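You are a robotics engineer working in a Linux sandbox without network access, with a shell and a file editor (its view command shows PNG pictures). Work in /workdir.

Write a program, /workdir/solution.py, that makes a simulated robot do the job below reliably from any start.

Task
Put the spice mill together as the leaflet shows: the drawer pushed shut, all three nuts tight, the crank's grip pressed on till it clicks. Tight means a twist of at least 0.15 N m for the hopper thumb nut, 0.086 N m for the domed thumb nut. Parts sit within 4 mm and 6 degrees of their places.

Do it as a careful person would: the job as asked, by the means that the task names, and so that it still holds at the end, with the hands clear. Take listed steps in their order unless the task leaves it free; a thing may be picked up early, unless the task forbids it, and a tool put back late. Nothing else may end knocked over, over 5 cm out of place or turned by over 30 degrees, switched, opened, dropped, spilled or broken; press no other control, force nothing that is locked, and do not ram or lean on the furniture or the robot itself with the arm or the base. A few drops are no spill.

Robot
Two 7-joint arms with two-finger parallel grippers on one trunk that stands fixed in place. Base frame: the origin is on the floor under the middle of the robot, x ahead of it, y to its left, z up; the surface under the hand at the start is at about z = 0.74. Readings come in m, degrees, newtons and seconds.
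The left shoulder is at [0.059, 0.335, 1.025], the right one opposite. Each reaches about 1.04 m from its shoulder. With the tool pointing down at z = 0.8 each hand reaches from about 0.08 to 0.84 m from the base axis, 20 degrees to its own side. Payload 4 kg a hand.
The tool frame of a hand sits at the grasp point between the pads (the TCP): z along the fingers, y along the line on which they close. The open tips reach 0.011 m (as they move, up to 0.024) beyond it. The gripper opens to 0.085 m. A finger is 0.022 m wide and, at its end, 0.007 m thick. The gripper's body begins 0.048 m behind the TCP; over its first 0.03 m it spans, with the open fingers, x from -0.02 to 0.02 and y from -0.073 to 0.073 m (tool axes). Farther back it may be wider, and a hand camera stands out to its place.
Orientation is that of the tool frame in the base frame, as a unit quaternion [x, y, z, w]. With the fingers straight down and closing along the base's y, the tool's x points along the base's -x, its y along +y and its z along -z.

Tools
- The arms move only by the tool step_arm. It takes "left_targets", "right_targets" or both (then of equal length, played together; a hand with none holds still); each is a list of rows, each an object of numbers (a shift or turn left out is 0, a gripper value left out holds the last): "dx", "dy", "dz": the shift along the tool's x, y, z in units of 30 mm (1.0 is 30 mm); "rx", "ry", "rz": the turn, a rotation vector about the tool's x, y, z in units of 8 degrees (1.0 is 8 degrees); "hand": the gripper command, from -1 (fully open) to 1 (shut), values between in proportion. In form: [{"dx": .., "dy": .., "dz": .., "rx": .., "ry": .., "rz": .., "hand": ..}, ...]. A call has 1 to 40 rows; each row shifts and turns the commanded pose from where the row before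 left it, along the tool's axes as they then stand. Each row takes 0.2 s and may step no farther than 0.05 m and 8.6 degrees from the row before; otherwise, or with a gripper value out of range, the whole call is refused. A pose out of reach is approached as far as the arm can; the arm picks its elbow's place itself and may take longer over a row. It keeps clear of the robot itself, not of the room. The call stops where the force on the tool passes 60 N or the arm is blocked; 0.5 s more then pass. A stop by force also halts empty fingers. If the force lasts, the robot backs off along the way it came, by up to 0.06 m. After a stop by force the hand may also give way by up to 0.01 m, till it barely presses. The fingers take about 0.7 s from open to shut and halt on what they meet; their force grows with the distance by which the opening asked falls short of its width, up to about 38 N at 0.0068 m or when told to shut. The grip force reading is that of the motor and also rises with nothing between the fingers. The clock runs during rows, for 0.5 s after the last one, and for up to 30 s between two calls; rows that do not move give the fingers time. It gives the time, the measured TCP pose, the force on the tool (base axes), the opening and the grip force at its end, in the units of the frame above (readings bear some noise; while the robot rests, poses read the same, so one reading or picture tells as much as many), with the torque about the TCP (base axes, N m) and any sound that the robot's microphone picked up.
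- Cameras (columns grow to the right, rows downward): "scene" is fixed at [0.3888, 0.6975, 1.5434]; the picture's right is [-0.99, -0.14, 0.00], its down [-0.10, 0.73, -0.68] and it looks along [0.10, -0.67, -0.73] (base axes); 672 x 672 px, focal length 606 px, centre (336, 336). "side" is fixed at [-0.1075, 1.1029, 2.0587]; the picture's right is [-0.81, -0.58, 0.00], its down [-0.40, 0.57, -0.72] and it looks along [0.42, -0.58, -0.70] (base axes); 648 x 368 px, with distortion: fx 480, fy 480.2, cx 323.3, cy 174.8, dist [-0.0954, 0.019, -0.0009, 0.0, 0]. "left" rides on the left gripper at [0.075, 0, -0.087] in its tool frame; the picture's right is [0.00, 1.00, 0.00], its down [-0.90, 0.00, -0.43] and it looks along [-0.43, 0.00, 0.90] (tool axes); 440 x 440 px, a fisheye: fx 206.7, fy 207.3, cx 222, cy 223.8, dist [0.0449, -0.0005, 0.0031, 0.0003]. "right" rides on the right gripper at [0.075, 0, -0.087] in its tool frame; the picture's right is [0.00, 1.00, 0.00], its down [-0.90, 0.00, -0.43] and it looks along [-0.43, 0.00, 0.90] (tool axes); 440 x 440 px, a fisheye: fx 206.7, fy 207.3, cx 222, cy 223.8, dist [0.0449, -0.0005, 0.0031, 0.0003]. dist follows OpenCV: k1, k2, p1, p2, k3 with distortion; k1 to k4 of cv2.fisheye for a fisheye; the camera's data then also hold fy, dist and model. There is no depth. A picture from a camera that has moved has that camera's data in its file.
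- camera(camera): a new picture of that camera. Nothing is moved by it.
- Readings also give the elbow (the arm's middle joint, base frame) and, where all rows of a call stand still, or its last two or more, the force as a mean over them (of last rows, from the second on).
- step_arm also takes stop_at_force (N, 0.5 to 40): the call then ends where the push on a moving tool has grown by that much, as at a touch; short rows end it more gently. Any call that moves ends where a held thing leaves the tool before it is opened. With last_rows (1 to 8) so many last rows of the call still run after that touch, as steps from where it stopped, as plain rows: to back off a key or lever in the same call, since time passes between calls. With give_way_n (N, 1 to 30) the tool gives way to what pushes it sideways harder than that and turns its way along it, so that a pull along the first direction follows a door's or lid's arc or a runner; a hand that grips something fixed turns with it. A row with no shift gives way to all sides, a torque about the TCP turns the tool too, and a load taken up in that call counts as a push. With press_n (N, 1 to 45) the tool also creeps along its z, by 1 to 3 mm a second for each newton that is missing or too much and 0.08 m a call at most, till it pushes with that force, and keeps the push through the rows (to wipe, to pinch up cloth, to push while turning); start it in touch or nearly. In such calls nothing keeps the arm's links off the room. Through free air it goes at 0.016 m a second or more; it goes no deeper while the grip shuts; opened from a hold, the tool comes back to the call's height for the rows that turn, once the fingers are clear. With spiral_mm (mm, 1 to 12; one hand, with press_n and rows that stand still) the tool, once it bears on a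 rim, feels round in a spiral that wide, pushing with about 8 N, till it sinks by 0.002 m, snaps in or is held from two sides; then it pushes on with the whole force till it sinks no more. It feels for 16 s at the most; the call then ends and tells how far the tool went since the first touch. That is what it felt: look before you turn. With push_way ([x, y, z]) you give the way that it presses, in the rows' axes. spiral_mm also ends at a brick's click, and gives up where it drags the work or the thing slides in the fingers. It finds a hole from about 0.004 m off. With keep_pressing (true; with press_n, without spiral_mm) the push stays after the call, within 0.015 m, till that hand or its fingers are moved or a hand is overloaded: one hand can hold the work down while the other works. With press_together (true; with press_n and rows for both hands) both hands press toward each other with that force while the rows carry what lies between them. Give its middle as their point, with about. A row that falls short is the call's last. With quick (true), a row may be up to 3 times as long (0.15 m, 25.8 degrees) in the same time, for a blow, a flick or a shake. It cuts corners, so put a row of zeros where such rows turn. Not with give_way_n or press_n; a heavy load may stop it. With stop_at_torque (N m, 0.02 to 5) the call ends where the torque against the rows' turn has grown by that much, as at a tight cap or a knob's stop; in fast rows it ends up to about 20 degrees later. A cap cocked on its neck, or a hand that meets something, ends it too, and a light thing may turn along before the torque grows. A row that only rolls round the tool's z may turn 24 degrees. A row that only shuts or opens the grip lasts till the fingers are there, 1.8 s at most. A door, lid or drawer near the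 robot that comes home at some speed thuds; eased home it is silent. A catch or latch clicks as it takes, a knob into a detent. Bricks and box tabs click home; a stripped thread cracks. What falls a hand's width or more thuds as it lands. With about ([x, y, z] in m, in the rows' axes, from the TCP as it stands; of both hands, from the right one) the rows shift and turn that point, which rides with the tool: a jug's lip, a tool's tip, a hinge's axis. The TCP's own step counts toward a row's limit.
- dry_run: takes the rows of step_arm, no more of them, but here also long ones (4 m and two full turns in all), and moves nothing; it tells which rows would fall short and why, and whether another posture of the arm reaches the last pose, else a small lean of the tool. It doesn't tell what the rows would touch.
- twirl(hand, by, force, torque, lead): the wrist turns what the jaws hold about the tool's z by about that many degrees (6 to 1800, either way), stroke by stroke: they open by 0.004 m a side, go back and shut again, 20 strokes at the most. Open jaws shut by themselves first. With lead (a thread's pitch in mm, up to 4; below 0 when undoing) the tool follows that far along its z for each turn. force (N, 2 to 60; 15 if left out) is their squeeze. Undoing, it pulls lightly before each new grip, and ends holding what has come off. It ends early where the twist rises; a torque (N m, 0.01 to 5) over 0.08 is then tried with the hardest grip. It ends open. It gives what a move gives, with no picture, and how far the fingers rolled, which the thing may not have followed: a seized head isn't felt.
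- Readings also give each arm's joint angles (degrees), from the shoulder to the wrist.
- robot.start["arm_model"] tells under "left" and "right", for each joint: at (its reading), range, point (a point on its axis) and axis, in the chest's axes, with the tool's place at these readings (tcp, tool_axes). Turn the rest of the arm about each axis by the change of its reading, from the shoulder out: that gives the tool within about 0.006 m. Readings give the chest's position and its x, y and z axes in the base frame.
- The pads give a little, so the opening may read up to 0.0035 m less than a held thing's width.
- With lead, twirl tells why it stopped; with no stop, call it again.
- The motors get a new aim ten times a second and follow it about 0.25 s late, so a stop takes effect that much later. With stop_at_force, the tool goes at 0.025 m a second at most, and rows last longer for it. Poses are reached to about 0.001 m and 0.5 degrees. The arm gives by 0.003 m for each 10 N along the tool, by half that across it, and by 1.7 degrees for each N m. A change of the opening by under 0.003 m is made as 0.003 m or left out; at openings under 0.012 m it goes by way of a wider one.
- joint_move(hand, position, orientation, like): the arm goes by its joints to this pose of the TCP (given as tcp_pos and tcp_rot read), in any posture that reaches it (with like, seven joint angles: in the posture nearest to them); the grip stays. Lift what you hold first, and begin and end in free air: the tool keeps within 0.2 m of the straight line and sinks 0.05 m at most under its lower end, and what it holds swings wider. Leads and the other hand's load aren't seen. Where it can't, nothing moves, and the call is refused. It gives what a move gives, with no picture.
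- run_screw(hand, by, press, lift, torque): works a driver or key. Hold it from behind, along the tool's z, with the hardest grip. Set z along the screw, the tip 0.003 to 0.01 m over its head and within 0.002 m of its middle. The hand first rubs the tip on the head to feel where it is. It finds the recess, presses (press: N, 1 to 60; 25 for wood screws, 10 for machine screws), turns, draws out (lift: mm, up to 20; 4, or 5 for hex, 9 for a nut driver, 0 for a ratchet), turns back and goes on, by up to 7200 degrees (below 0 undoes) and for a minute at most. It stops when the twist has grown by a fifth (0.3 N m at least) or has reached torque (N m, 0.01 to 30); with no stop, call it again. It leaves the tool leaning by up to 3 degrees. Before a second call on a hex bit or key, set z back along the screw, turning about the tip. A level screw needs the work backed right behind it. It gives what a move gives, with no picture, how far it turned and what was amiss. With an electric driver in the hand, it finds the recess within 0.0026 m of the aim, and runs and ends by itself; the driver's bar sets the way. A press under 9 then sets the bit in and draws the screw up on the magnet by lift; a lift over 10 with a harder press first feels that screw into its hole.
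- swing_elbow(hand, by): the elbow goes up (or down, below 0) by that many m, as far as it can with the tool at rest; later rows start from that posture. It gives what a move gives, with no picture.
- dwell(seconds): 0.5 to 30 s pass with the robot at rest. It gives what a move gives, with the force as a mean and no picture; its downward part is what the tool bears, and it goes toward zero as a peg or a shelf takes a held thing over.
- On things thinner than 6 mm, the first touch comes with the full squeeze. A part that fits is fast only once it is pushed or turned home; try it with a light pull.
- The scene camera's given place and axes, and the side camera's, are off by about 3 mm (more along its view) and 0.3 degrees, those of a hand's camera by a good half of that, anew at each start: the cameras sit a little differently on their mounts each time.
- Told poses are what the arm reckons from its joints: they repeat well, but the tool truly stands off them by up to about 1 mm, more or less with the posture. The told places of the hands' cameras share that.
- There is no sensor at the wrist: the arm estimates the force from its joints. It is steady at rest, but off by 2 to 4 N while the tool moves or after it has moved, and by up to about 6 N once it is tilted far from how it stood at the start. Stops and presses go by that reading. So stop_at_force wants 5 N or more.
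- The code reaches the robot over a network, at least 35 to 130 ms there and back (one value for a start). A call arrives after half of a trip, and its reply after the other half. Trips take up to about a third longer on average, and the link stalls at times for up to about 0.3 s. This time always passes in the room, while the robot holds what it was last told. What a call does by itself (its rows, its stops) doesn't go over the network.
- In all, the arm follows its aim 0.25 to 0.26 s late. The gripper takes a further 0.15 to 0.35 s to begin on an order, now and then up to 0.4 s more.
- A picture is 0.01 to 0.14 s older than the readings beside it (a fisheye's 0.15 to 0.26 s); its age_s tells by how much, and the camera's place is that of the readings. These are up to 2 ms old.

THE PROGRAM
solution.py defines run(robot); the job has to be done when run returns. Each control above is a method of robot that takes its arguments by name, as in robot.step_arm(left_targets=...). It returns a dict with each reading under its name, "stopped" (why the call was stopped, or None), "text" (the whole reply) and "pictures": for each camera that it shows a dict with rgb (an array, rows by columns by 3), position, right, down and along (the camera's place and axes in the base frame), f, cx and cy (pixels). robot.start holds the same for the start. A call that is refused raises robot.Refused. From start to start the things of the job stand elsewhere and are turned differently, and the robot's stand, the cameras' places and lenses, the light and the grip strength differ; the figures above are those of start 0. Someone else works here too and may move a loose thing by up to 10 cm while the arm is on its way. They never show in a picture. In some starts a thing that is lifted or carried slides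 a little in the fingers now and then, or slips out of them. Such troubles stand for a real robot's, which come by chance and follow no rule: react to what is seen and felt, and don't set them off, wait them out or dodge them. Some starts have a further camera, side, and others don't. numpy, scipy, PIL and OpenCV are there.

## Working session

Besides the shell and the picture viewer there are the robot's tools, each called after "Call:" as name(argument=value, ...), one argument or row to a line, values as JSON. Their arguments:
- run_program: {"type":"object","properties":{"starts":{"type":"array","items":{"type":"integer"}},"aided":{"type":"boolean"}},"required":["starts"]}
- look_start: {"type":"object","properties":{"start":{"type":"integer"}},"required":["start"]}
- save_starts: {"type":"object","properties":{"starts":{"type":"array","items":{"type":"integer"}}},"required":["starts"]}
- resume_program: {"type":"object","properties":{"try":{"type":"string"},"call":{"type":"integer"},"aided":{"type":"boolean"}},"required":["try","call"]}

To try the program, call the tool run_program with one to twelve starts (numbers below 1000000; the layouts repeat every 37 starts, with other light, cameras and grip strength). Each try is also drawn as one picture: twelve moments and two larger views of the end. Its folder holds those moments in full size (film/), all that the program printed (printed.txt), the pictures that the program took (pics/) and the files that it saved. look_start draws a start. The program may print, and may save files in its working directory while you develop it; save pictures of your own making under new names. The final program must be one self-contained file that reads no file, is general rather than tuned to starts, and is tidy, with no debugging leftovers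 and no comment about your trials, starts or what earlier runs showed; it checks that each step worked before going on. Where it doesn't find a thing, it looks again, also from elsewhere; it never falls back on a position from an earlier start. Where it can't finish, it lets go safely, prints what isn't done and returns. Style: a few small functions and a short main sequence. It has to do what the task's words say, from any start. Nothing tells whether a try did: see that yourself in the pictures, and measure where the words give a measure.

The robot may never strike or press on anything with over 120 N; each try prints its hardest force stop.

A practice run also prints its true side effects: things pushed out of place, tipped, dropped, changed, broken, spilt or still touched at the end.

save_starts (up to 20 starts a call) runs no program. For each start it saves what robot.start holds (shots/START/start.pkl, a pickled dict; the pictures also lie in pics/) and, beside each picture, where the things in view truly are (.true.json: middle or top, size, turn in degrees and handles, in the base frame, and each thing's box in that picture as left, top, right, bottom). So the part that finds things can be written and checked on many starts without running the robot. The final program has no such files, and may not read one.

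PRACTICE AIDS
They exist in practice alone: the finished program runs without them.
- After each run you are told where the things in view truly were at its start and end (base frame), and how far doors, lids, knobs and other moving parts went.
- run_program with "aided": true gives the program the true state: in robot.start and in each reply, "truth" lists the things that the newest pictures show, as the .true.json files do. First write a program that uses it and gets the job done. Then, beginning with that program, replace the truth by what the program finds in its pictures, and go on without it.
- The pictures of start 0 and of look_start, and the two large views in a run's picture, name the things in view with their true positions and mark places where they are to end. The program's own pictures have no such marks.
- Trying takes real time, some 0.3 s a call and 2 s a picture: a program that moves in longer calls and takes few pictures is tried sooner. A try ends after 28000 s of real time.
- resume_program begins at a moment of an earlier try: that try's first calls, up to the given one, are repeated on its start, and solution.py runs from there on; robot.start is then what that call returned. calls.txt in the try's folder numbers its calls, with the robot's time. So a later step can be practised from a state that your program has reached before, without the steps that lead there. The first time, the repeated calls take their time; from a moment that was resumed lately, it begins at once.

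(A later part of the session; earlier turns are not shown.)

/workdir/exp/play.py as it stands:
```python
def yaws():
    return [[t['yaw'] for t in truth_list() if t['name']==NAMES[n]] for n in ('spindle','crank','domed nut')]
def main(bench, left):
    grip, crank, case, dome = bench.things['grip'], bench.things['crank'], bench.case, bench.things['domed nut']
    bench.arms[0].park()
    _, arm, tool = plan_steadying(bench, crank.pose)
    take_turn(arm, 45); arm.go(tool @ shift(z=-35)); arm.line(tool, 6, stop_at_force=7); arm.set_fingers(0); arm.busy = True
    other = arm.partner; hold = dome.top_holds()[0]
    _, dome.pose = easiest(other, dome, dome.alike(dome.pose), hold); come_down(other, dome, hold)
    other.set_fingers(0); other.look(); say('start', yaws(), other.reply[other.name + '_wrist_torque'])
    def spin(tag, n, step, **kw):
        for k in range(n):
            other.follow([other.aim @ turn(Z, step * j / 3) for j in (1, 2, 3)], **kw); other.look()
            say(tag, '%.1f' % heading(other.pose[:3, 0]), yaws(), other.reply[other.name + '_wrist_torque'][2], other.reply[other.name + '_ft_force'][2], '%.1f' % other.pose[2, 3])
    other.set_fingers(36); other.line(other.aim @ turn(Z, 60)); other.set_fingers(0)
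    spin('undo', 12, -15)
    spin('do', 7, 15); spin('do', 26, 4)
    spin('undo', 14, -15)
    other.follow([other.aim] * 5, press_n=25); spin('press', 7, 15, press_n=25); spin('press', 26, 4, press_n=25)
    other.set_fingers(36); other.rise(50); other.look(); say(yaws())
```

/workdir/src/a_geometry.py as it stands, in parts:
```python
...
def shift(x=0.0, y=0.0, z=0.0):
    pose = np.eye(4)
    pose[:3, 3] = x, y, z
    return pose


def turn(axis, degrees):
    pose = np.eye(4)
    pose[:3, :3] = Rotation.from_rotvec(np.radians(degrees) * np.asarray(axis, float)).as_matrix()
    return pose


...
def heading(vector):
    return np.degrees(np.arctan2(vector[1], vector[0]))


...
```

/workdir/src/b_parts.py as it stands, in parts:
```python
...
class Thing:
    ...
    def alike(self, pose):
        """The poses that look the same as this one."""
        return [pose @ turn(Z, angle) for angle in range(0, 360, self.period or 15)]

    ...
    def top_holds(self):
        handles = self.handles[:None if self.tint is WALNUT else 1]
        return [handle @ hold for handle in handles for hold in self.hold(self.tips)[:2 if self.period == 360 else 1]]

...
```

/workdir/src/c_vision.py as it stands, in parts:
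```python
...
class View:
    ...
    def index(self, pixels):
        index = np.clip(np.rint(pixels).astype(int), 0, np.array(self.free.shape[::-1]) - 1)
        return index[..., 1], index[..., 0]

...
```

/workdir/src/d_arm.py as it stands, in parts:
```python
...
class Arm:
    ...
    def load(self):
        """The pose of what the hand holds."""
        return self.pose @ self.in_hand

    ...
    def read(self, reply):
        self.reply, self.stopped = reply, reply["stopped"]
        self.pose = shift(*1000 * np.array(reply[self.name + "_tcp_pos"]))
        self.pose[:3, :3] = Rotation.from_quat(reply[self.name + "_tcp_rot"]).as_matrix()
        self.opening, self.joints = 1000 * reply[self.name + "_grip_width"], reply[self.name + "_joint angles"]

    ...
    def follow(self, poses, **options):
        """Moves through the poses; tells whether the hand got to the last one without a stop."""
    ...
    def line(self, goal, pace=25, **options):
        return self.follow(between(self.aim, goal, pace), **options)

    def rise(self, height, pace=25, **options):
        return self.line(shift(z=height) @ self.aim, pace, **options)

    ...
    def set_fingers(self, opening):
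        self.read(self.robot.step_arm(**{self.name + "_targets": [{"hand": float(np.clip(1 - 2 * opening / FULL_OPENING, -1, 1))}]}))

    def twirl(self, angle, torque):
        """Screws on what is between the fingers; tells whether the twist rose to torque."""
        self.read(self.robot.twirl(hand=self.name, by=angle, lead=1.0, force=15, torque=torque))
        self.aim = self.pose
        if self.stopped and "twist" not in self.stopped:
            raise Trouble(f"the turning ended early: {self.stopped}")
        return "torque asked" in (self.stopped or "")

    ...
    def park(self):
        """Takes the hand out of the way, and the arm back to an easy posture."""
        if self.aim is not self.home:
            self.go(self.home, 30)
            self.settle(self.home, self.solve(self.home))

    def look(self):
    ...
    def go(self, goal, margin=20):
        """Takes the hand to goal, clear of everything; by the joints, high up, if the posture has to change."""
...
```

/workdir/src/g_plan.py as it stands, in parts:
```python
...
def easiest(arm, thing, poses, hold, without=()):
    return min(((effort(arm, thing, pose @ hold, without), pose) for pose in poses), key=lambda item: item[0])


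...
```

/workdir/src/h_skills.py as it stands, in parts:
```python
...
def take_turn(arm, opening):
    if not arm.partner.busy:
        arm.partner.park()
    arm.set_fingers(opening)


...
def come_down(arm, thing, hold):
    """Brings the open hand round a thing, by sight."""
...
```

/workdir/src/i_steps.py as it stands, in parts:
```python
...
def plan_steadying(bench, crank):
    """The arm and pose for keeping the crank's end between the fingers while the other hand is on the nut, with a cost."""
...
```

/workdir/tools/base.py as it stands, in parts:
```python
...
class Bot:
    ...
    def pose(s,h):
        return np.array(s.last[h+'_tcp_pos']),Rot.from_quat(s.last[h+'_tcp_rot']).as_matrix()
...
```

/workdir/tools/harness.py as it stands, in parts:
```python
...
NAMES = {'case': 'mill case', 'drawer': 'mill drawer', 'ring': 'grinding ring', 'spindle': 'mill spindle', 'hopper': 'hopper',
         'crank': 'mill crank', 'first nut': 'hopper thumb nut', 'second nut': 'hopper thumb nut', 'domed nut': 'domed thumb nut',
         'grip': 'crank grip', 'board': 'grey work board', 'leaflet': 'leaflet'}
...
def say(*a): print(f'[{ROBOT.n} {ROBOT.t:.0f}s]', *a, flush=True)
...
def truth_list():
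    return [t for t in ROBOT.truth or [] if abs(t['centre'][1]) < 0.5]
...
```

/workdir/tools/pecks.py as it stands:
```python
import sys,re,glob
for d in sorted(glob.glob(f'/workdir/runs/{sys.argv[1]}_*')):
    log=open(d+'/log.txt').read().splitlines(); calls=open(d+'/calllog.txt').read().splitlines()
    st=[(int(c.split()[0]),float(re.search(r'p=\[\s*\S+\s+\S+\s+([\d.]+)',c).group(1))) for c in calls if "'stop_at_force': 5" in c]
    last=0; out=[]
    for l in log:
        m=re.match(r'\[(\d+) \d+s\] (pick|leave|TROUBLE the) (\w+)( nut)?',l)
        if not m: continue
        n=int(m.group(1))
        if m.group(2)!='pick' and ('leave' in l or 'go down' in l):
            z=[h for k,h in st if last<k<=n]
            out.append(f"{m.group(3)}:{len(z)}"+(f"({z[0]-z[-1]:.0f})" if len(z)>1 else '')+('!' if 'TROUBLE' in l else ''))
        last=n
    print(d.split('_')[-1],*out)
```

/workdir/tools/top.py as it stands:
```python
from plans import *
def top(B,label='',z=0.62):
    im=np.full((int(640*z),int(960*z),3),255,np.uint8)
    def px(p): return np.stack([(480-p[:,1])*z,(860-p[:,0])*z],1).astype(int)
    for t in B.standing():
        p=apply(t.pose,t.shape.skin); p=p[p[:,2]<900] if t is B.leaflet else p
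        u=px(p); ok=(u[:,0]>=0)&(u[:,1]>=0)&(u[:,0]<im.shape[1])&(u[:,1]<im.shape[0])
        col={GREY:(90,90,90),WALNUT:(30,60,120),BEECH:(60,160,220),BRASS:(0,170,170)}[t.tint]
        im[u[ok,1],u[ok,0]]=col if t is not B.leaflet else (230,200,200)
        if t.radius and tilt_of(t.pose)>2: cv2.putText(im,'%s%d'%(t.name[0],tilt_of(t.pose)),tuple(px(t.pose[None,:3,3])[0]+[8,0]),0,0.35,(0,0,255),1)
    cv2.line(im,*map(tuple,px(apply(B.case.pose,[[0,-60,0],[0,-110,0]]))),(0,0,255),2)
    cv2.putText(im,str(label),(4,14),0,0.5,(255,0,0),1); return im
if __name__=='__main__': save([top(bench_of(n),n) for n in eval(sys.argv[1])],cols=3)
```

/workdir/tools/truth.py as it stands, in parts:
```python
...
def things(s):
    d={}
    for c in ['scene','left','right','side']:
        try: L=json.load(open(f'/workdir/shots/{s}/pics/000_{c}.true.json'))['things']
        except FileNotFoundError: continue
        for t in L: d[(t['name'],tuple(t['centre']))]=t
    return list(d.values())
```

```bash
cd /workdir; cat runs/035_start35/log.txt | cut -d' ' -f3- | tr -d '[]' | cut -c1-70 | paste - - 
```

```text
confirm domed nut 0.69 moved 0.5 2.7 0.  0.0 err -0.9 -1.3 -0.3 tilt 3	confirm domed nut 0.72 moved 0.1 0.1 0.  0.0 err -0.8 -1.2 -0.3 tilt 3
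start 41.0, 48.0, 42.0 -0.26, 0.09, 0.17	undo 3.0 42.0, 48.0, 50.0 -0.05 2.1 919.2
undo 18.2 42.0, 48.0, 64.0 0.01 4.6 919.2	undo 33.2 42.0, 48.0, 79.0 -0.08 2.9 919.3
undo 48.4 42.0, 48.0, 94.0 -0.04 3.2 919.3	undo 63.4 42.0, 48.0, 109.0 0.04 2.9 919.3
undo 78.0 41.0, 48.0, 123.0 0.09 2.5 919.3	undo 93.1 41.0, 47.0, 138.0 0.24 3.3 919.3
undo 108.6 42.0, 48.0, 154.0 0.11 2.7 919.2	undo 123.1 42.0, 47.0, 168.0 0.12 3.1 919.3
undo 138.2 42.0, 47.0, -177.0 0.01 3.8 919.3	undo 153.4 42.0, 48.0, -161.0 0.14 3.5 919.3
undo 168.3 42.0, 48.0, -147.0 0.12 3.5 919.3	do 153.4 42.0, 48.0, -161.0 0.11 2.7 919.3
do 138.3 42.0, 48.0, -177.0 0.17 2.5 919.3	do 123.5 42.0, 48.0, 169.0 0.19 2.5 919.3
do 108.3 42.0, 48.0, 153.0 0.22 2.1 919.3	do 93.4 42.0, 48.0, 138.0 0.24 1.3 919.3
do 78.6 42.0, 48.0, 124.0 0.1 1.1 919.3	do 63.3 42.0, 48.0, 108.0 0.18 2.7 919.3
do 59.6 42.0, 48.0, 105.0 0.11 2.6 919.3	do 55.7 42.0, 48.0, 101.0 0.13 2.9 919.3
do 51.3 42.0, 48.0, 97.0 0.23 3.1 919.3	do 47.5 42.0, 48.0, 93.0 0.22 2.7 919.3
do 43.4 42.0, 48.0, 89.0 0.2 3.8 919.4	do 39.5 42.0, 47.0, 85.0 0.22 2.7 919.3
do 35.9 42.0, 48.0, 81.0 0.14 2.9 919.4	do 31.8 42.0, 48.0, 77.0 0.18 1.9 919.4
do 27.5 42.0, 48.0, 73.0 0.23 1.7 919.3	do 23.5 42.0, 48.0, 69.0 0.3 1.2 919.3
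do 19.6 42.0, 48.0, 65.0 0.24 1.2 919.3	do 15.6 42.0, 48.0, 62.0 0.31 0.0 919.3
do 11.9 42.0, 48.0, 58.0 0.3 1.3 919.3	do 7.8 42.0, 48.0, 54.0 0.34 1.8 919.3
do 3.9 42.0, 48.0, 50.0 0.27 1.9 919.3	do -0.1 42.0, 48.0, 46.0 0.3 2.2 919.3
do -4.0 42.0, 48.0, 42.0 0.25 3.3 919.2	do -8.1 42.0, 48.0, 38.0 0.28 3.5 919.2
do -12.2 42.0, 48.0, 34.0 0.3 4.1 919.2	do -16.0 41.0, 48.0, 30.0 0.32 3.9 919.2
do -19.9 41.0, 47.0, 27.0 0.41 3.6 919.2	do -23.5 41.0, 47.0, 27.0 0.43 3.5 919.2
do -28.1 41.0, 47.0, 26.0 0.13 3.7 919.1	do -31.9 41.0, 47.0, 23.0 0.26 3.7 919.1
do -36.2 41.0, 47.0, 18.0 0.23 3.6 919.1	do -39.9 41.0, 47.0, 15.0 0.24 3.0 919.1
undo -25.7 41.0, 47.0, 20.0 -0.11 3.9 919.1	undo -10.8 41.0, 47.0, 35.0 -0.1 3.4 919.2
undo 4.2 41.0, 47.0, 49.0 -0.01 2.8 919.2	undo 19.6 41.0, 47.0, 65.0 0.07 3.5 919.2
undo 34.3 41.0, 47.0, 79.0 0.21 2.4 919.2	undo 49.5 41.0, 47.0, 94.0 0.08 3.4 919.2
undo 64.7 41.0, 47.0, 109.0 0.05 2.9 919.2	undo 79.7 41.0, 47.0, 124.0 0.06 2.8 919.2
undo 94.3 41.0, 47.0, 139.0 0.14 3.1 919.2	undo 109.6 42.0, 47.0, 154.0 0.16 4.1 919.2
undo 124.5 42.0, 48.0, 169.0 0.06 3.5 919.2	undo 139.5 42.0, 47.0, -176.0 0.13 4.0 919.2
undo 154.5 42.0, 48.0, -161.0 0.02 2.7 919.2	undo 169.4 42.0, 48.0, -146.0 0.08 2.4 919.3
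press 154.8 42.0, 48.0, -160.0 0.17 24.7 917.2	press 139.7 42.0, 48.0, -175.0 0.11 24.1 916.6
press 125.2 42.0, 47.0, 170.0 0.15 25.1 916.3	press 110.1 42.0, 47.0, 155.0 0.48 25.5 916.4
press 95.2 42.0, 47.0, 141.0 0.3 25.3 916.6	press 80.0 42.0, 47.0, 125.0 0.33 24.1 916.6
press 64.6 42.0, 47.0, 110.0 0.31 24.8 916.5	press 60.8 42.0, 47.0, 106.0 0.25 24.6 916.5
press 56.8 42.0, 47.0, 102.0 0.26 25.1 916.5	press 53.0 42.0, 47.0, 99.0 0.16 24.9 916.4
press 48.8 42.0, 47.0, 95.0 0.22 23.1 915.9	press 45.0 42.0, 47.0, 91.0 0.16 23.8 915.1
press 41.2 42.0, 47.0, 87.0 0.28 24.0 915.1	press 37.4 41.0, 47.0, 84.0 0.43 25.4 915.2
press 33.4 41.0, 47.0, 79.0 0.46 25.2 915.7	press 29.5 41.0, 47.0, 76.0 0.33 24.5 915.7
press 25.5 41.0, 47.0, 73.0 0.5 25.5 915.9	press 21.4 41.0, 46.0, 72.0 0.39 25.3 916.0
press 17.6 41.0, 46.0, 72.0 0.38 25.8 916.3	press 13.6 41.0, 46.0, 72.0 0.37 23.7 916.1
press 9.5 41.0, 46.0, 72.0 0.31 23.8 916.3	press 4.9 41.0, 46.0, 72.0 0.3 24.7 916.2
press 1.3 41.0, 46.0, 72.0 0.33 26.7 916.3	press -2.7 41.0, 46.0, 72.0 0.5 25.8 916.3
press -6.3 40.0, 46.0, 72.0 0.71 25.6 916.3	press -10.1 40.0, 45.0, 71.0 0.62 25.3 916.4
press -14.5 40.0, 45.0, 71.0 0.53 25.2 916.2	press -18.9 40.0, 46.0, 70.0 0.26 25.1 916.0
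press -23.0 40.0, 46.0, 66.0 0.26 23.2 915.9	press -26.9 40.0, 46.0, 62.0 0.32 24.5 915.8
press -30.9 40.0, 46.0, 58.0 0.33 26.1 915.9	press -35.0 40.0, 45.0, 55.0 0.44 24.2 915.7
press -39.0 40.0, 46.0, 55.0 0.28 26.2 914.9	40.0, 46.0, 56.0
END	
```

```bash
cd /workdir; python3 - <<'E'
s=open('exp/play.py').read()
i=s.index("    other.set_fingers(36); other.line(other.aim @ turn(Z, 60))")
s=s[:i]+'''    def twirl(by, lead, **k):
        other.read(other.robot.twirl(hand=other.name, by=by, lead=lead, force=15, **k)); other.aim = other.pose; t = other.stopped
        other.look(); say('twirl', by, yaws(), t, '%.1f' % other.pose[2, 3])
    twirl(-400, -1); twirl(300, 1)
    other.set_fingers(36); other.line(other.aim @ turn(Z, -60)); other.set_fingers(0)
    spin('do', 5, 10); spin('do', 22, 4)
    twirl(-440, -1); twirl(300, 1)
    other.set_fingers(0)
    other.follow([other.aim] * 5, press_n=25); spin('press', 5, 10, press_n=25); spin('press', 22, 4, press_n=25)
    other.set_fingers(36); other.rise(50); other.look(); say(yaws())
'''
open('exp/play.py','w').write(s)
E
./b play runs/028_start35/ck_11.pkl
```

```text
1719 lines
```

Call:
resume_program(
  try="028_start35",
  call=574,
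  aided=true,
)

```text
start 35: the program ran to its end; ended at 1650 s after 145 calls; force stops 0; side effects: sm crank is still touched; picture: runs/036_start35/film.png
truly, at the start (base frame, m): mill case middle [0.474, -0.006, 0.794], turned -87.0 degrees; mill drawer middle [0.344, 0.167, 0.774], turned 33.0 degrees; grinding ring middle [0.54, 0.309, 0.756], turned 105.0 degrees; mill spindle middle [0.476, 0.134, 0.795], turned 99.0 degrees; hopper middle [0.54, -0.193, 0.779], turned -87.0 degrees; mill crank middle [0.369, -0.18, 0.77], turned -87.0 degrees; hopper thumb nut middle [0.324, -0.225, 0.76], turned 41.0 degrees; hopper thumb nut middle [0.38, -0.353, 0.748], turned -160.0 degrees; domed thumb nut middle [0.441, -0.297, 0.762], turned 103.0 degrees; crank grip middle [0.626, -0.031, 0.752], turned 12.0 degrees; leaflet middle [0.766, -0.142, 0.873], turned -87.0 degrees; grey work board middle [0.439, -0.008, 0.75], turned -87.0 degrees
truly, at the end (base frame, m): mill case middle [0.468, -0.003, 0.794], turned -88.0 degrees; mill drawer middle [0.454, -0.003, 0.782], turned -88.0 degrees; grinding ring middle [0.467, -0.003, 0.826], turned -45.0 degrees; mill spindle middle [0.468, -0.003, 0.862], turned 37.0 degrees; hopper middle [0.468, -0.003, 0.845], turned -43.0 degrees; mill crank middle [0.5, 0.026, 0.889], turned 42.0 degrees; hopper thumb nut middle [0.525, -0.056, 0.831], turned 19.0 degrees; hopper thumb nut middle [0.411, 0.05, 0.831], turned -147.0 degrees; domed thumb nut middle [0.47, -0.002, 0.903], turned 123.0 degrees; crank grip middle [0.533, 0.055, 0.903], turned -145.0 degrees; grey work board middle [0.439, -0.008, 0.75], turned -87.0 degrees; leaflet middle [0.766, -0.142, 0.873], turned -87.0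 degrees
```

```bash
cd /workdir; cat runs/036_start35/log.txt | cut -d' ' -f3- | tr -d '[]' | cut -c1-70 | paste - - 
```

```text
confirm domed nut 0.70 moved 0.4 2.3 0.  0.0 err -1.  -1.7 -0.3 tilt 3	confirm domed nut 0.72 moved 0.2 0.  0.  0.0 err -0.8 -1.7 -0.3 tilt 3
start 41.0, 48.0, 42.0 -0.35, 0.09, 0.09	twirl -400 49.0, 48.0, 73.0 None 920.4
twirl 300 44.0, 48.0, 133.0 None 920.1	do 17.7 44.0, 48.0, 123.0 0.12 3.3 920.2
do 7.9 44.0, 47.0, 113.0 0.07 2.4 920.2	do -2.3 44.0, 47.0, 103.0 0.06 3.2 920.1
do -12.2 44.0, 47.0, 93.0 0.07 2.3 920.3	do -22.0 44.0, 47.0, 84.0 0.08 3.9 920.3
do -26.0 44.0, 47.0, 80.0 0.14 2.7 920.3	do -30.0 44.0, 47.0, 76.0 0.08 3.5 920.2
do -34.0 44.0, 47.0, 72.0 0.11 3.6 920.2	do -37.9 44.0, 47.0, 68.0 0.24 3.6 920.2
do -41.8 44.0, 47.0, 64.0 0.34 4.1 920.2	do -46.0 44.0, 47.0, 60.0 0.3 3.8 920.2
do -50.1 43.0, 47.0, 56.0 0.33 3.6 920.2	do -53.7 43.0, 47.0, 52.0 0.25 3.1 920.2
do -57.9 43.0, 47.0, 48.0 0.24 3.2 920.1	do -61.8 43.0, 47.0, 44.0 0.35 1.8 920.2
do -65.6 43.0, 47.0, 40.0 0.36 2.8 920.2	do -69.8 43.0, 47.0, 36.0 0.28 3.1 920.2
do -73.7 43.0, 47.0, 32.0 0.3 3.8 920.2	do -77.7 43.0, 47.0, 28.0 0.3 4.3 920.2
do -81.2 43.0, 47.0, 26.0 0.42 3.6 920.1	do -85.1 43.0, 47.0, 26.0 0.44 4.0 920.1
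do -89.8 43.0, 47.0, 26.0 0.28 3.6 920.1	do -93.8 43.0, 47.0, 22.0 0.28 3.6 920.1
do -97.5 43.0, 47.0, 18.0 0.27 3.1 920.1	do -101.4 43.0, 47.0, 14.0 0.3 3.7 920.1
do -105.7 43.0, 47.0, 10.0 0.23 3.0 920.0	do -109.4 43.0, 47.0, 6.0 0.35 2.6 920.0
twirl -440 48.0, 47.0, 73.0 None 921.1	twirl 300 42.0, 47.0, 134.0 None 920.7
press -160.3 42.0, 47.0, 125.0 0.21 23.1 918.0	press -170.1 42.0, 47.0, 116.0 0.33 24.6 917.0
press -179.5 42.0, 47.0, 107.0 0.54 24.2 916.5	press 170.9 42.0, 47.0, 101.0 0.54 21.5 916.4
press 170.7 42.0, 47.0, 101.0 0.54 22.0 916.4	press 170.7 41.0, 47.0, 101.0 0.49 21.7 916.4
press 170.6 41.0, 46.0, 100.0 0.55 19.9 916.5	press 170.5 41.0, 46.0, 100.0 0.46 19.4 916.5
press 170.4 41.0, 46.0, 100.0 0.5 19.5 916.5	press 170.2 41.0, 46.0, 100.0 0.49 19.6 916.5
press 170.2 41.0, 46.0, 100.0 0.37 19.0 916.4	press 169.9 41.0, 46.0, 100.0 0.42 19.0 916.4
press 169.7 41.0, 46.0, 100.0 0.32 19.1 916.4	press 169.6 40.0, 46.0, 100.0 0.28 18.8 916.5
press 169.6 40.0, 45.0, 99.0 0.23 19.7 916.7	press 169.1 40.0, 45.0, 99.0 0.29 18.5 916.5
press 169.0 40.0, 45.0, 99.0 0.23 18.4 916.5	press 169.0 39.0, 45.0, 99.0 0.21 18.5 916.5
press 168.9 39.0, 44.0, 98.0 0.2 19.1 916.3	press 168.6 38.0, 43.0, 97.0 0.24 18.8 916.3
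press 168.6 38.0, 43.0, 97.0 0.21 18.4 916.4	press 168.0 37.0, 42.0, 96.0 0.23 19.0 916.5
press 168.0 37.0, 42.0, 96.0 0.23 18.4 916.5	press 168.1 37.0, 42.0, 96.0 0.26 17.8 916.5
press 167.9 36.0, 41.0, 95.0 0.25 18.1 916.6	press 167.6 36.0, 41.0, 95.0 0.32 17.8 916.6
press 167.6 36.0, 41.0, 95.0 0.29 19.6 916.5	37.0, 42.0, 123.0
END	
```

```bash
cd /workdir; cat > exp/play.py <<'E'
def yaws():
    return [[t['yaw'] for t in truth_list() if t['name']==NAMES[n]] for n in ('spindle','crank','domed nut')]
def main(bench, left):
    grip, crank, case, dome = bench.things['grip'], bench.things['crank'], bench.case, bench.things['domed nut']
    bench.arms[0].park()
    _, arm, tool = plan_steadying(bench, crank.pose)
    take_turn(arm, 45); arm.go(tool @ shift(z=-35)); arm.line(tool, 6, stop_at_force=7); arm.set_fingers(22); arm.busy = True
    other = arm.partner; hold = dome.top_holds()[0]
    _, dome.pose = easiest(other, dome, dome.alike(dome.pose), hold); come_down(other, dome, hold); base = other.aim
    def note(tag):
        other.look(); say(tag, '%.1f' % heading(other.pose[:3, 0]), yaws(), other.reply[other.name + '_wrist_torque'][2], other.reply[other.name + '_ft_force'][2], '%.1f' % other.pose[2, 3], other.joints[6], other.stopped)
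    def roll(a, **kw):
        n = int(abs(a) / 20) + 1
        other.follow([other.aim @ turn(Z, a * j / n) for j in range(1, n + 1)], **kw)
    def twirl(by, lead, **k):
        other.read(other.robot.twirl(hand=other.name, by=by, lead=lead, force=15, **k)); other.aim = other.pose; t = other.stopped
        note('twirl %d %s' % (by, t))
    def regrip(a):
        other.set_fingers(34); other.line(base @ turn(Z, a)); other.set_fingers(0)
    twirl(-460, -1); twirl(100, 1)
    regrip(0); note('grip'); roll(-6); note('back 6'); roll(-12); note('back 18'); roll(-40); note('back 58')
    regrip(-100); note('grip')
    other.follow([other.aim] * 5, press_n=12)
    for k in range(3): roll(60, press_n=12); note('press')
    regrip(-100); note('grip')
    other.follow([other.aim] * 5, press_n=12)
    for k in range(3): roll(60, press_n=12); note('press')
    twirl(300, 1, torque=0.15)
    other.set_fingers(36); other.rise(50); note('end')
E
./b play runs/028_start35/ck_11.pkl
```

```text
1724 lines
```

Call:
resume_program(
  try="028_start35",
  call=574,
  aided=true,
)

```text
start 35: the program ran to its end; ended at 1531 s after 60 calls; force stops 0; side effects: sm crank is still touched; sm knob is still touched; picture: runs/037_start35/film.png
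truly, at the start (base frame, m): mill case middle [0.474, -0.006, 0.794], turned -87.0 degrees; mill drawer middle [0.344, 0.167, 0.774], turned 33.0 degrees; grinding ring middle [0.54, 0.309, 0.756], turned 105.0 degrees; mill spindle middle [0.476, 0.134, 0.795], turned 99.0 degrees; hopper middle [0.54, -0.193, 0.779], turned -87.0 degrees; mill crank middle [0.369, -0.18, 0.77], turned -87.0 degrees; hopper thumb nut middle [0.324, -0.225, 0.76], turned 41.0 degrees; hopper thumb nut middle [0.38, -0.353, 0.748], turned -160.0 degrees; domed thumb nut middle [0.441, -0.297, 0.762], turned 103.0 degrees; crank grip middle [0.626, -0.031, 0.752], turned 12.0 degrees; leaflet middle [0.766, -0.142, 0.873], turned -87.0 degrees; grey work board middle [0.439, -0.008, 0.75], turned -87.0 degrees
truly, at the end (base frame, m): mill case middle [0.503, -0.001, 0.794], turned -88.0 degrees; mill drawer middle [0.488, -0.002, 0.782], turned -88.0 degrees; grinding ring middle [0.503, -0.002, 0.826], turned -47.0 degrees; mill spindle middle [0.503, -0.001, 0.862], turned 59.0 degrees; hopper middle [0.503, -0.001, 0.845], turned -43.0 degrees; mill crank middle [0.525, 0.037, 0.888], turned 60.0 degrees; hopper thumb nut middle [0.56, -0.054, 0.831], turned 18.0 degrees; hopper thumb nut middle [0.447, 0.053, 0.831], turned -148.0 degrees; domed thumb nut middle [0.504, 0.001, 0.903], turned -128.0 degrees; crank grip middle [0.548, 0.073, 0.904], turned -151.0 degrees; grey work board middle [0.439, -0.008, 0.75], turned -87.0 degrees; leaflet middle [0.766, -0.142, 0.873], turned -87.0 degrees
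```

```bash
cd /workdir; cat runs/037_start35/log.txt | cut -d' ' -f2- | tr -d '[]' | cut -c1-150 
```

```text
1418s confirm domed nut 0.62 moved 0.5 2.3 0.  0.0 err -0.9 -1.7 -0.3 tilt 3 yaw 42.0 
1421s confirm domed nut 0.67 moved  0.1 -0.2  0.  0.0 err -0.8 -1.8 -0.3 tilt 3 yaw 42.0 
1475s twirl -460 None 147.2 50.0, 49.0, 129.0 0.05 2.4 921.7 88.2 None
1484s twirl 100 None 47.3 46.0, 48.0, 29.0 0.13 4.8 921.7 2.8 None
1488s grip 48.3 46.0, 48.0, 30.0 0.05 4.6 918.7 3.3 None
1489s back 6 54.5 48.0, 49.0, 36.0 0.02 3.1 918.6 8.7 None
1490s back 18 66.4 49.0, 48.0, 47.0 0.07 3.9 918.6 18.8 None
1492s back 58 106.4 51.0, 49.0, 87.0 0.17 3.6 918.5 53.6 None
1497s grip 148.2 50.0, 49.0, 87.0 0.16 3.3 918.7 90.0 None
1502s press 88.4 49.0, 47.0, 27.0 0.16 12.6 918.2 38.1 None
1504s press 28.6 47.0, 47.0, -33.0 0.2 14.9 917.9 -13.8 None
1507s press -31.5 45.0, 47.0, -93.0 0.01 11.3 918.0 -65.8 None
1515s grip 147.5 49.0, 51.0, -90.0 -0.18 2.1 913.0 89.5 None
1520s press 89.3 40.0, 39.0, -115.0 0.67 8.6 910.7 39.2 None
1522s press 30.7 39.0, 37.0, -133.0 1.11 11.4 908.1 -11.9 None
1525s press -9.9 59.0, 60.0, -128.0 0.11 3.3 903.2 -46.0 stopped in row 4 (right hand): the held thing left the tool; the commanded pose is now the me
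1527s twirl 300 the jaws are shut, and hold nothing -10.0 59.0, 60.0, -128.0 0.09 3.1 902.9 -46.1 the jaws are shut, and hold nothing
1531s end -10.1 59.0, 60.0, -128.0 0.01 1.2 953.2 -46.3 None
1531s END
```

```bash
cd /workdir; grep -B6 TROUBLE /tmp/p1 | cut -c1-110 | head -90; cd tools; python3 top.py "[0,15,21,4,8,14,10,19,16]"
```

```text
layout 0 case [665.39 124.43 752.  ] yaw 75.9 tilt 0.0
  carry case to [531.81  61.9  752.  ] yaw 129.0 tilt 0.0
  move second nut l tilt 91->90 lean 1/0 to [428. 221.] 3s
  move second nut l tilt 90->0 lean 40/50 to [437. 222.] 1s
  crank yaw -45 base 84 -0.3 left
  TROUBLE there is no way to take hold of the crank
--
  move grip l tilt 80->0 lean 40/40 to [485. 161.] 1s
  18s
layout 4 case [558.36   0.04 752.  ] yaw -91.1 tilt 0.0
  move hopper r tilt 10->0 lean 10/0 to [443. 162.] 1s
  move second nut l tilt 0->0 lean 10/10 to [498. 146.] 1s
  crank yaw 30 base -61 -0.23 right
  TROUBLE there is no way to take hold of the grip
--
layout 8 case [557.13  76.6  752.  ] yaw -88.8 tilt 0.0
  carry case to [552.    76.52 752.  ] yaw -134.0 tilt 0.0
  move spindle l tilt 98->98 lean 2/2 to [518. -64.] 1s
  move spindle r tilt 98->0 lean 48/50 to [ 539. -101.] 1s
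  move hopper r tilt 12->0 lean 12/0 to [ 554. -128.] 1s
  crank yaw -135 base 91 -0.26 left
  TROUBLE there is no way to take hold of the grip
--
  carry case to [525.11 134.93 752.  ] yaw 35.0 tilt 0.0
  move drawer r tilt 0->0 lean 0/0 to [ 735. -107.] 2s
  move drawer r tilt 0->0 lean 0/0 to [ 735. -107.] 2s
  move drawer r tilt 0->0 lean 0/0 to [ 735. -107.] 3s
  move drawer r tilt 0->0 lean 0/0 to [ 735. -107.] 2s
  move drawer r tilt 0->0 lean 0/0 to [ 735. -107.] 2s
  TROUBLE loop drawer
--
layout 14 case [459.66 121.47 752.  ] yaw 169.3 tilt 0.0
  move spindle l tilt 99->98 lean 2/2 to [575.  70.] 1s
  move spindle r tilt 98->0 lean 38/60 to [597.  33.] 1s
  crank yaw 135 base -56 -0.15 right
  move domed nut l tilt 90->90 lean 0/0 to [ 471. -111.] 2s
  move domed nut r tilt 90->0 lean 50/40 to [ 467. -116.] 1s
  TROUBLE there is no way to take hold of the grip
  14s
layout 15 case [604.31 106.14 752.  ] yaw -94.1 tilt 0.0
  carry case to [591.6    1.16 752.  ] yaw -154.0 tilt 0.0
  move drawer l tilt 9->0 lean 9/0 to [503. 287.] 2s
  crank yaw -135 base 71 -0.26 left
  TROUBLE there is no way to take hold of the crank
  18s
layout 16 case [735.27 134.5  752.  ] yaw -84.3 tilt 0.0
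  TROUBLE there is no room for the case
--
  carry case to [587.01  56.16 752.  ] yaw -92.0 tilt 0.0
  move drawer l tilt 0->0 lean 0/0 to [756.  91.] 1s
  move drawer l tilt 0->0 lean 0/0 to [756.  91.] 1s
  move drawer l tilt 0->0 lean 0/0 to [756.  91.] 1s
  move drawer l tilt 0->0 lean 0/0 to [756.  91.] 1s
  move drawer l tilt 0->0 lean 0/0 to [756.  91.] 2s
  TROUBLE loop drawer
```

View /tmp/a.png

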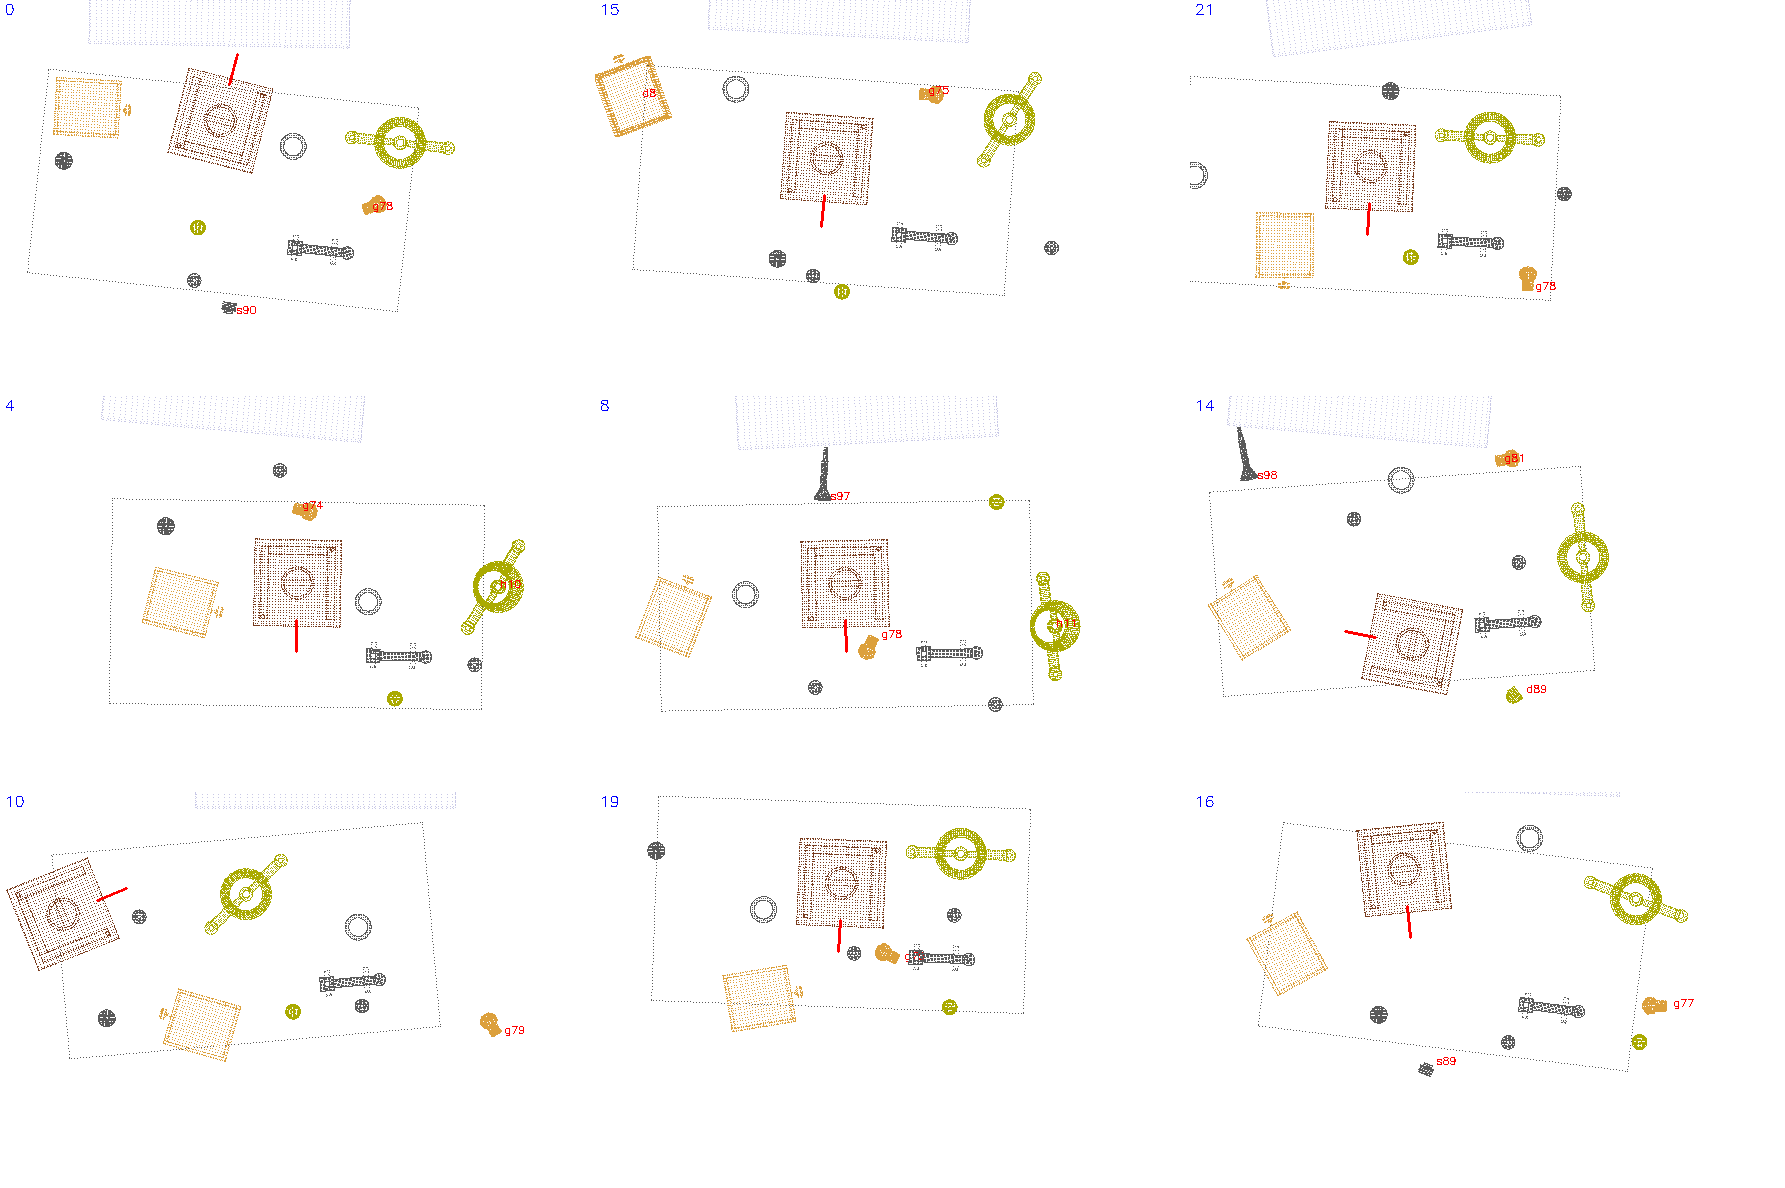

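```bash
cd /workdir; cat exp/ins.py; python3 tools/pecks.py 028 | cut -c1-170 | head -70; python3 - <<'E'
import pickle
d=pickle.load(open('/workdir/layouts/0.pkl','rb'))['info']
print([j['range'] for j in d['arm_model']['left']['joints']] if 'joints' in d['arm_model']['left'] else d['arm_model']['left'].keys())
E
```

```text
def trials(arm, seat, start, offsets):
    case = arm.bench.case; name = arm.held.name
    def over(x, y, z): return case.pose @ shift(x, y, z) @ seat @ inv(arm.in_hand)
    def at(): return (inv(case.pose @ seat) @ arm.load)[:3, 3]
    arm.go(over(0, 0, start + 30), 12); sight(arm, case)
    for k, off in enumerate(offsets):
        for method in ('spiral', 'star', 'peck'):
            arm.line(over(0, 0, start + 5), 10); sight(arm, case); sight(arm, case)
            c0 = case.pose; arm.settle(over(*off, start + 3)); t0 = ROBOT.t; n = 0
            arm.line(over(*off, -2), 2, stop_at_force=5); z0 = at()[2]
            if z0 < 2.5: say('RES', name, method, 'direct', at())
            else:
                for rnd in range(2):
                    z1 = at()[2]
                    if method == 'spiral':
                        arm.follow([arm.aim] * 3, press_n=8, spiral_mm=3); n += 1
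                        say('   ', (arm.stopped or '')[:200], [l for l in arm.reply['text'].splitlines() if not re.match('left|right|chest|time', l)][-1:], at())
                    elif method == 'star':
                        for a in (45, 225, 135, 315, 0, 180, 90, 270, 22, 202, 112, 292):
                            d = apply(seat @ turn(Z, a), 3 * X) - seat[:3, 3]; n += 1
                            arm.line(over(off[0] + d[0], off[1] + d[1], z1 - 1.7), 1.0)
                            if at()[2] < z1 - 1.1: break
                        arm.line(over(*off, z1 - 1.7), 1.0)
                    else:
                        for j in range(1, 40):
                            r, a = 0.3 * np.sqrt(j), 2.4 * j; p = off[0] + r * np.cos(a), off[1] + r * np.sin(a); n += 1
                            arm.follow([shift(z=1.5) @ arm.aim, over(*p, z1 + 1.5), over(*p, z1 + 1.5)])
                            if arm.line(over(*p, z1 - 4), 2, stop_at_force=5): break
                    arm.line(shift(z=-2 - at()[2]) @ arm.aim, 2, stop_at_force=5)
                    if at()[2] < 2.5 or at()[2] > z1 - 4: break
                say('RES', name, method, 'OK' if at()[2] < 2.5 else 'FAIL', 'z0 %.1f' % z0, at(), 'n', n, '%.0fs' % (ROBOT.t - t0), 'case', (true_of(case) or {}).get('centre'))
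            arm.rise(start + 5 - at()[2], 5)
def main(bench, left):
    T = bench.things
    attempt(ROBOT, bench, traced(place_case)); bench.site = None
    left[:] = left[3:]
    steps(bench, left, 'tighten the first hopper nut')
    def nut(bench):
        arm, seat = fetch(bench, T['first nut'], all_round(shift(STUD, STUD, NUT_SEAT + THREAD)))
        trials(arm, seat, 8.5, [(0, 0), (1.2, 0.6), (-1, -1)]); let_go(bench)
    def crank(bench):
        seat = shift(z=DECK + CRANK_SEAT) @ turn(Z, 45)
        square_spindle(bench, seat)
        arm, seat = fetch(bench, T['crank'], [shift(*T['spindle'].seat[:2, 3]) @ seat])
        trials(arm, seat, 23, [(0.3, 0.4), (-0.7, 0), (0, -0.7), (0.6, -0.3)]); let_go(bench)
    attempt(ROBOT, bench, traced(nut)); attempt(ROBOT, bench, traced(crank))
start1 ring:1 spindle:1 hopper:1 first:5(8) second:1 crank:14(0)! crank:1 domed:4(6) grip:4(11)
start2 ring:11(3) spindle:1 hopper:2(5) first:11(8) second:1 crank:1 domed:1 grip:2(10)
start27 ring:1 spindle:1 hopper:4(22) first:5(8) second:1 crank:14(0)! crank:14(-0)! crank:14(-0)! crank:14(-0)! crank:14(0)! crank:5(11) domed:1
start3 ring:1 spindle:1 hopper:5(22) first:5(8) second:2(8) crank:1 domed:1 grip:1
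start30 ring:1 spindle:1 hopper:6(22) first:1 second:1 crank:14(-1)! crank:4(12) domed:5(7) grip:1
start35 ring:2(5) spindle:1 hopper:1 first:12(8) second:1 crank:2(12) domed:1 grip:9(11)
start4 ring:5(6) spindle:1 hopper:2(27) first:12(8)
start5 ring:1 spindle:1 hopper:5(33) first:1 second:7(7) crank:15(13)! crank:1 domed:1
dict_keys(['at', 'range', 'point', 'axis', 'slides', 'tcp', 'tool_axes'])
```

```bash
cd /workdir; grep -h "spiral_mm" runs/030_start*/calllog.txt | sed 's/.*spiral_mm/s/; s/F=.*j=\[[^]]*\]//' | cut -c1-230 | head -30; grep -h "twirl" runs/028_start35/calllog.txt | sed 's/F=.*j=\[[^]]*\]//' | cut -c1-230 | head -20
```

```text
s': 3} p=[577.2 -75.4 860.1] w=21.6  stopped in row 3 (right hand): it sank and bears again, or is held from two sides; the commanded pose is now the measured one [('the right tool went since the first touch', [-0.0031, 0.0004, -0
s': 3} p=[581.  -82.8 859.8] w=21.2  stopped in row 3 (right hand): it sank and bears again, or is held from two sides; the commanded pose is now the measured one [('the right tool went since the first touch', [-0.0028, 0.0002, -0
s': 3} p=[583.5 -78.7 857.5] w=21.2   [('the right tool went since the first touch', [0.0015, 0.0041, -0.002])]
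s': 3} p=[532.  -26.5 906.2] w=22.0  stopped in row 3 (left hand): it sank and bears again, or is held from two sides; the commanded pose is now the measured one [('the left tool went since the first touch', [-0.0022, 0.0015, -0.0
s': 3} p=[533.  -27.2 906.2] w=22.0  stopped in row 3 (left hand): it sank and bears again, or is held from two sides; the commanded pose is now the measured one [('the left tool went since the first touch', [-0.0001, -0.0003, -0.
s': 3} p=[534.9 -27.1 907. ] w=22.0  stopped in row 3 (left hand): it sank and bears again, or is held from two sides; the commanded pose is now the measured one [('the left tool went since the first touch', [0.0018, 0.0006, -0.01
s': 3} p=[533.4 -27.2 906.6] w=22.0  stopped in row 3 (left hand): it sank and bears again, or is held from two sides; the commanded pose is now the measured one [('the left tool went since the first touch', [-0.0012, 0.0013, -0.0
s': 3} p=[532.1 -56.9 860.7] w=22.0  stopped in row 3 (right hand): it sank and bears again, or is held from two sides; the commanded pose is now the measured one [('the right tool went since the first touch', [-0.0027, 0.0022, -0
s': 3} p=[533.9 -60.1 861.1] w=21.6  stopped in row 3 (right hand): it sank and bears again, or is held from two sides; the commanded pose is now the measured one [('the right tool went since the first touch', [-0.0025, 0.0028, -0
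s': 3} p=[534.1 -60.5 861. ] w=21.6  stopped in row 3 (right hand): it sank and bears again, or is held from two sides; the commanded pose is now the measured one [('the right tool went since the first touch', [-0.0005, -0.001, -0
s': 3} p=[490.3  -9.  918.2] w=22.0   [('the left tool went since the first touch', [0.002, 0.0001, 0.0002])]
s': 3} p=[485.7  -8.6 906.6] w=22.0  stopped in row 3 (left hand): it sank and bears again, or is held from two sides; the commanded pose is now the measured one [('the left tool went since the first touch', [-0.0022, -0.0001, -0.
s': 3} p=[489.8  -8.  907.2] w=22.0  stopped in row 3 (left hand): it sank and bears again, or is held from two sides; the commanded pose is now the measured one [('the left tool went since the first touch', [0.0024, 0.0012, -0.01
s': 3} p=[583.  -82.3 860.5] w=21.2  stopped in row 3 (right hand): it sank and bears again, or is held from two sides; the commanded pose is now the measured one [('the right tool went since the first touch', [0.0012, -0.0073, -0
s': 3} p=[581.5 -83.2 860.9] w=21.2  stopped in row 3 (right hand): it sank and bears again, or is held from two sides; the commanded pose is now the measured one [('the right tool went since the first touch', [-0.0041, 0.004, -0.
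s': 3} p=[579.1 -87.2 860.7] w=21.2  stopped in row 3 (right hand): it sank and bears again, or is held from two sides; the commanded pose is now the measured one [('the right tool went since the first touch', [-0.0032, -0.0024, -
s': 3} p=[528.9 -28.9 907.5] w=22.0  stopped in row 3 (left hand): it sank and bears again, or is held from two sides; the commanded pose is now the measured one [('the left tool went since the first touch', [0.0019, 0.0003, -0.01
s': 3} p=[524.1 -29.  917.9] w=22.0  stopped in row 3 (left hand): it sank and bears again, or is held from two sides; the commanded pose is now the measured one [('the left tool went since the first touch', [-0.0039, -0.0007, -0.
s': 3} p=[526.9 -29.8 906.3] w=22.0  stopped in row 3 (left hand): it sank and bears again, or is held from two sides; the commanded pose is now the measured one [('the left tool went since the first touch', [0.0021, -0.0004, -0.0
s': 3} p=[524.5 -28.3 906.7] w=22.0  stopped in row 3 (left hand): it sank and bears again, or is held from two sides; the commanded pose is now the measured one [('the left tool went since the first touch', [-0.002, -0.0003, -0.0
s': 3} p=[526.6 -25.  918.5] w=22.0   [('the left tool went since the first touch', [0.0007, 0.0021, 0.0002])]
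s': 3} p=[530.7 -60.1 861.5] w=21.6  stopped in row 3 (right hand): it sank and bears again, or is held from two sides; the commanded pose is now the measured one [('the right tool went since the first touch', [-0.0029, -0.0027, -
s': 3} p=[531.  -60.8 861.6] w=21.3  stopped in row 3 (right hand): it sank and bears again, or is held from two sides; the commanded pose is now the measured one [('the right tool went since the first touch', [-0.0026, 0.0014, -0
s': 3} p=[485.3  -8.1 906.3] w=22.1  stopped in row 3 (left hand): it sank and bears again, or is held from two sides; the commanded pose is now the measured one [('the left tool went since the first touch', [0.0, 0.0018, -0.0112]
s': 3} p=[487.9  -9.5 906.4] w=22.1   [('the left tool went since the first touch', [0.0022, -0.0001, 0.0003])]
s': 3} p=[488.1 -10.1 906.2] w=22.1  stopped in row 3 (left hand): it sank and bears again, or is held from two sides; the commanded pose is now the measured one [('the left tool went since the first touch', [0.0029, 0.0005, -0.01
s': 3} p=[487.6  -9.5 906.4] w=22.1  stopped in row 3 (left hand): it sank and bears again, or is held from two sides; the commanded pose is now the measured one [('the left tool went since the first touch', [0.0022, 0.001, -0.010
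302 497.8 twirl {'hand': 'right', 'by': 720, 'lead': 1.0, 'force': 15, 'torque': 0.2} p=[536.5 -58.9 859.3] w=32.8   [('fingers rolled', 720.0), ('strokes', 6)]
303 557.1 twirl {'hand': 'right', 'by': 720, 'lead': 1.0, 'force': 15, 'torque': 0.2} p=[536.4 -58.1 857.8] w=32.4   [('fingers rolled', 720.0), ('strokes', 6)]
304 623.4 twirl {'hand': 'right', 'by': 720, 'lead': 1.0, 'force': 15, 'torque': 0.2} p=[537.3 -58.3 856.3] w=32.4  the twist at the wrist rose to the torque asked for [('fingers rolled', 687.0), ('strokes', 7)]
305 634.9 twirl {'hand': 'right', 'by': 120, 'lead': 1.0, 'force': 15, 'torque': 0.2} p=[537.3 -58.3 856.4] w=32.4  the twist at the wrist rose to the torque asked for [('fingers rolled', 1.0), ('strokes', 2)]
342 732.0 twirl {'hand': 'right', 'by': 720, 'lead': 1.0, 'force': 15, 'torque': 0.2} p=[419.5  45.  859.3] w=32.8   [('fingers rolled', 720.0), ('strokes', 5)]
343 790.7 twirl {'hand': 'right', 'by': 720, 'lead': 1.0, 'force': 15, 'torque': 0.2} p=[419.4  44.2 858. ] w=33.6   [('fingers rolled', 720.0), ('strokes', 5)]
344 855.6 twirl {'hand': 'right', 'by': 720, 'lead': 1.0, 'force': 15, 'torque': 0.2} p=[419.6  45.4 855.8] w=32.4  the twist at the wrist rose to the torque asked for [('fingers rolled', 681.0), ('strokes', 6)]
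345 867.5 twirl {'hand': 'right', 'by': 120, 'lead': 1.0, 'force': 15, 'torque': 0.2} p=[419.4  45.5 855.8] w=32.4  the twist at the wrist rose to the torque asked for [('fingers rolled', 1.0), ('strokes', 2)]
450 1069.3 twirl {'hand': 'right', 'by': 720, 'lead': 1.0, 'force': 15, 'torque': 0.15} p=[477.2  -6.9 923.3] w=35.2   [('fingers rolled', 720.0), ('strokes', 5)]
451 1127.9 twirl {'hand': 'right', 'by': 720, 'lead': 1.0, 'force': 15, 'torque': 0.15} p=[477.   -6.1 921.9] w=35.6   [('fingers rolled', 720.0), ('strokes', 5)]
452 1186.4 twirl {'hand': 'right', 'by': 720, 'lead': 1.0, 'force': 15, 'torque': 0.15} p=[476.   -4.9 921.3] w=35.6   [('fingers rolled', 720.0), ('strokes', 5)]
453 1211.5 twirl {'hand': 'right', 'by': 720, 'lead': 1.0, 'force': 15, 'torque': 0.15} p=[477.8  -5.  921.2] w=35.6  the twist at the wrist rose to the torque asked for [('fingers rolled', 37.0), ('strokes', 2)]
454 1223.3 twirl {'hand': 'right', 'by': 120, 'lead': 1.0, 'force': 15, 'torque': 0.15} p=[477.3  -4.8 921.2] w=35.6  the twist at the wrist rose to the torque asked for [('fingers rolled', 2.0), ('strokes', 2)]
```

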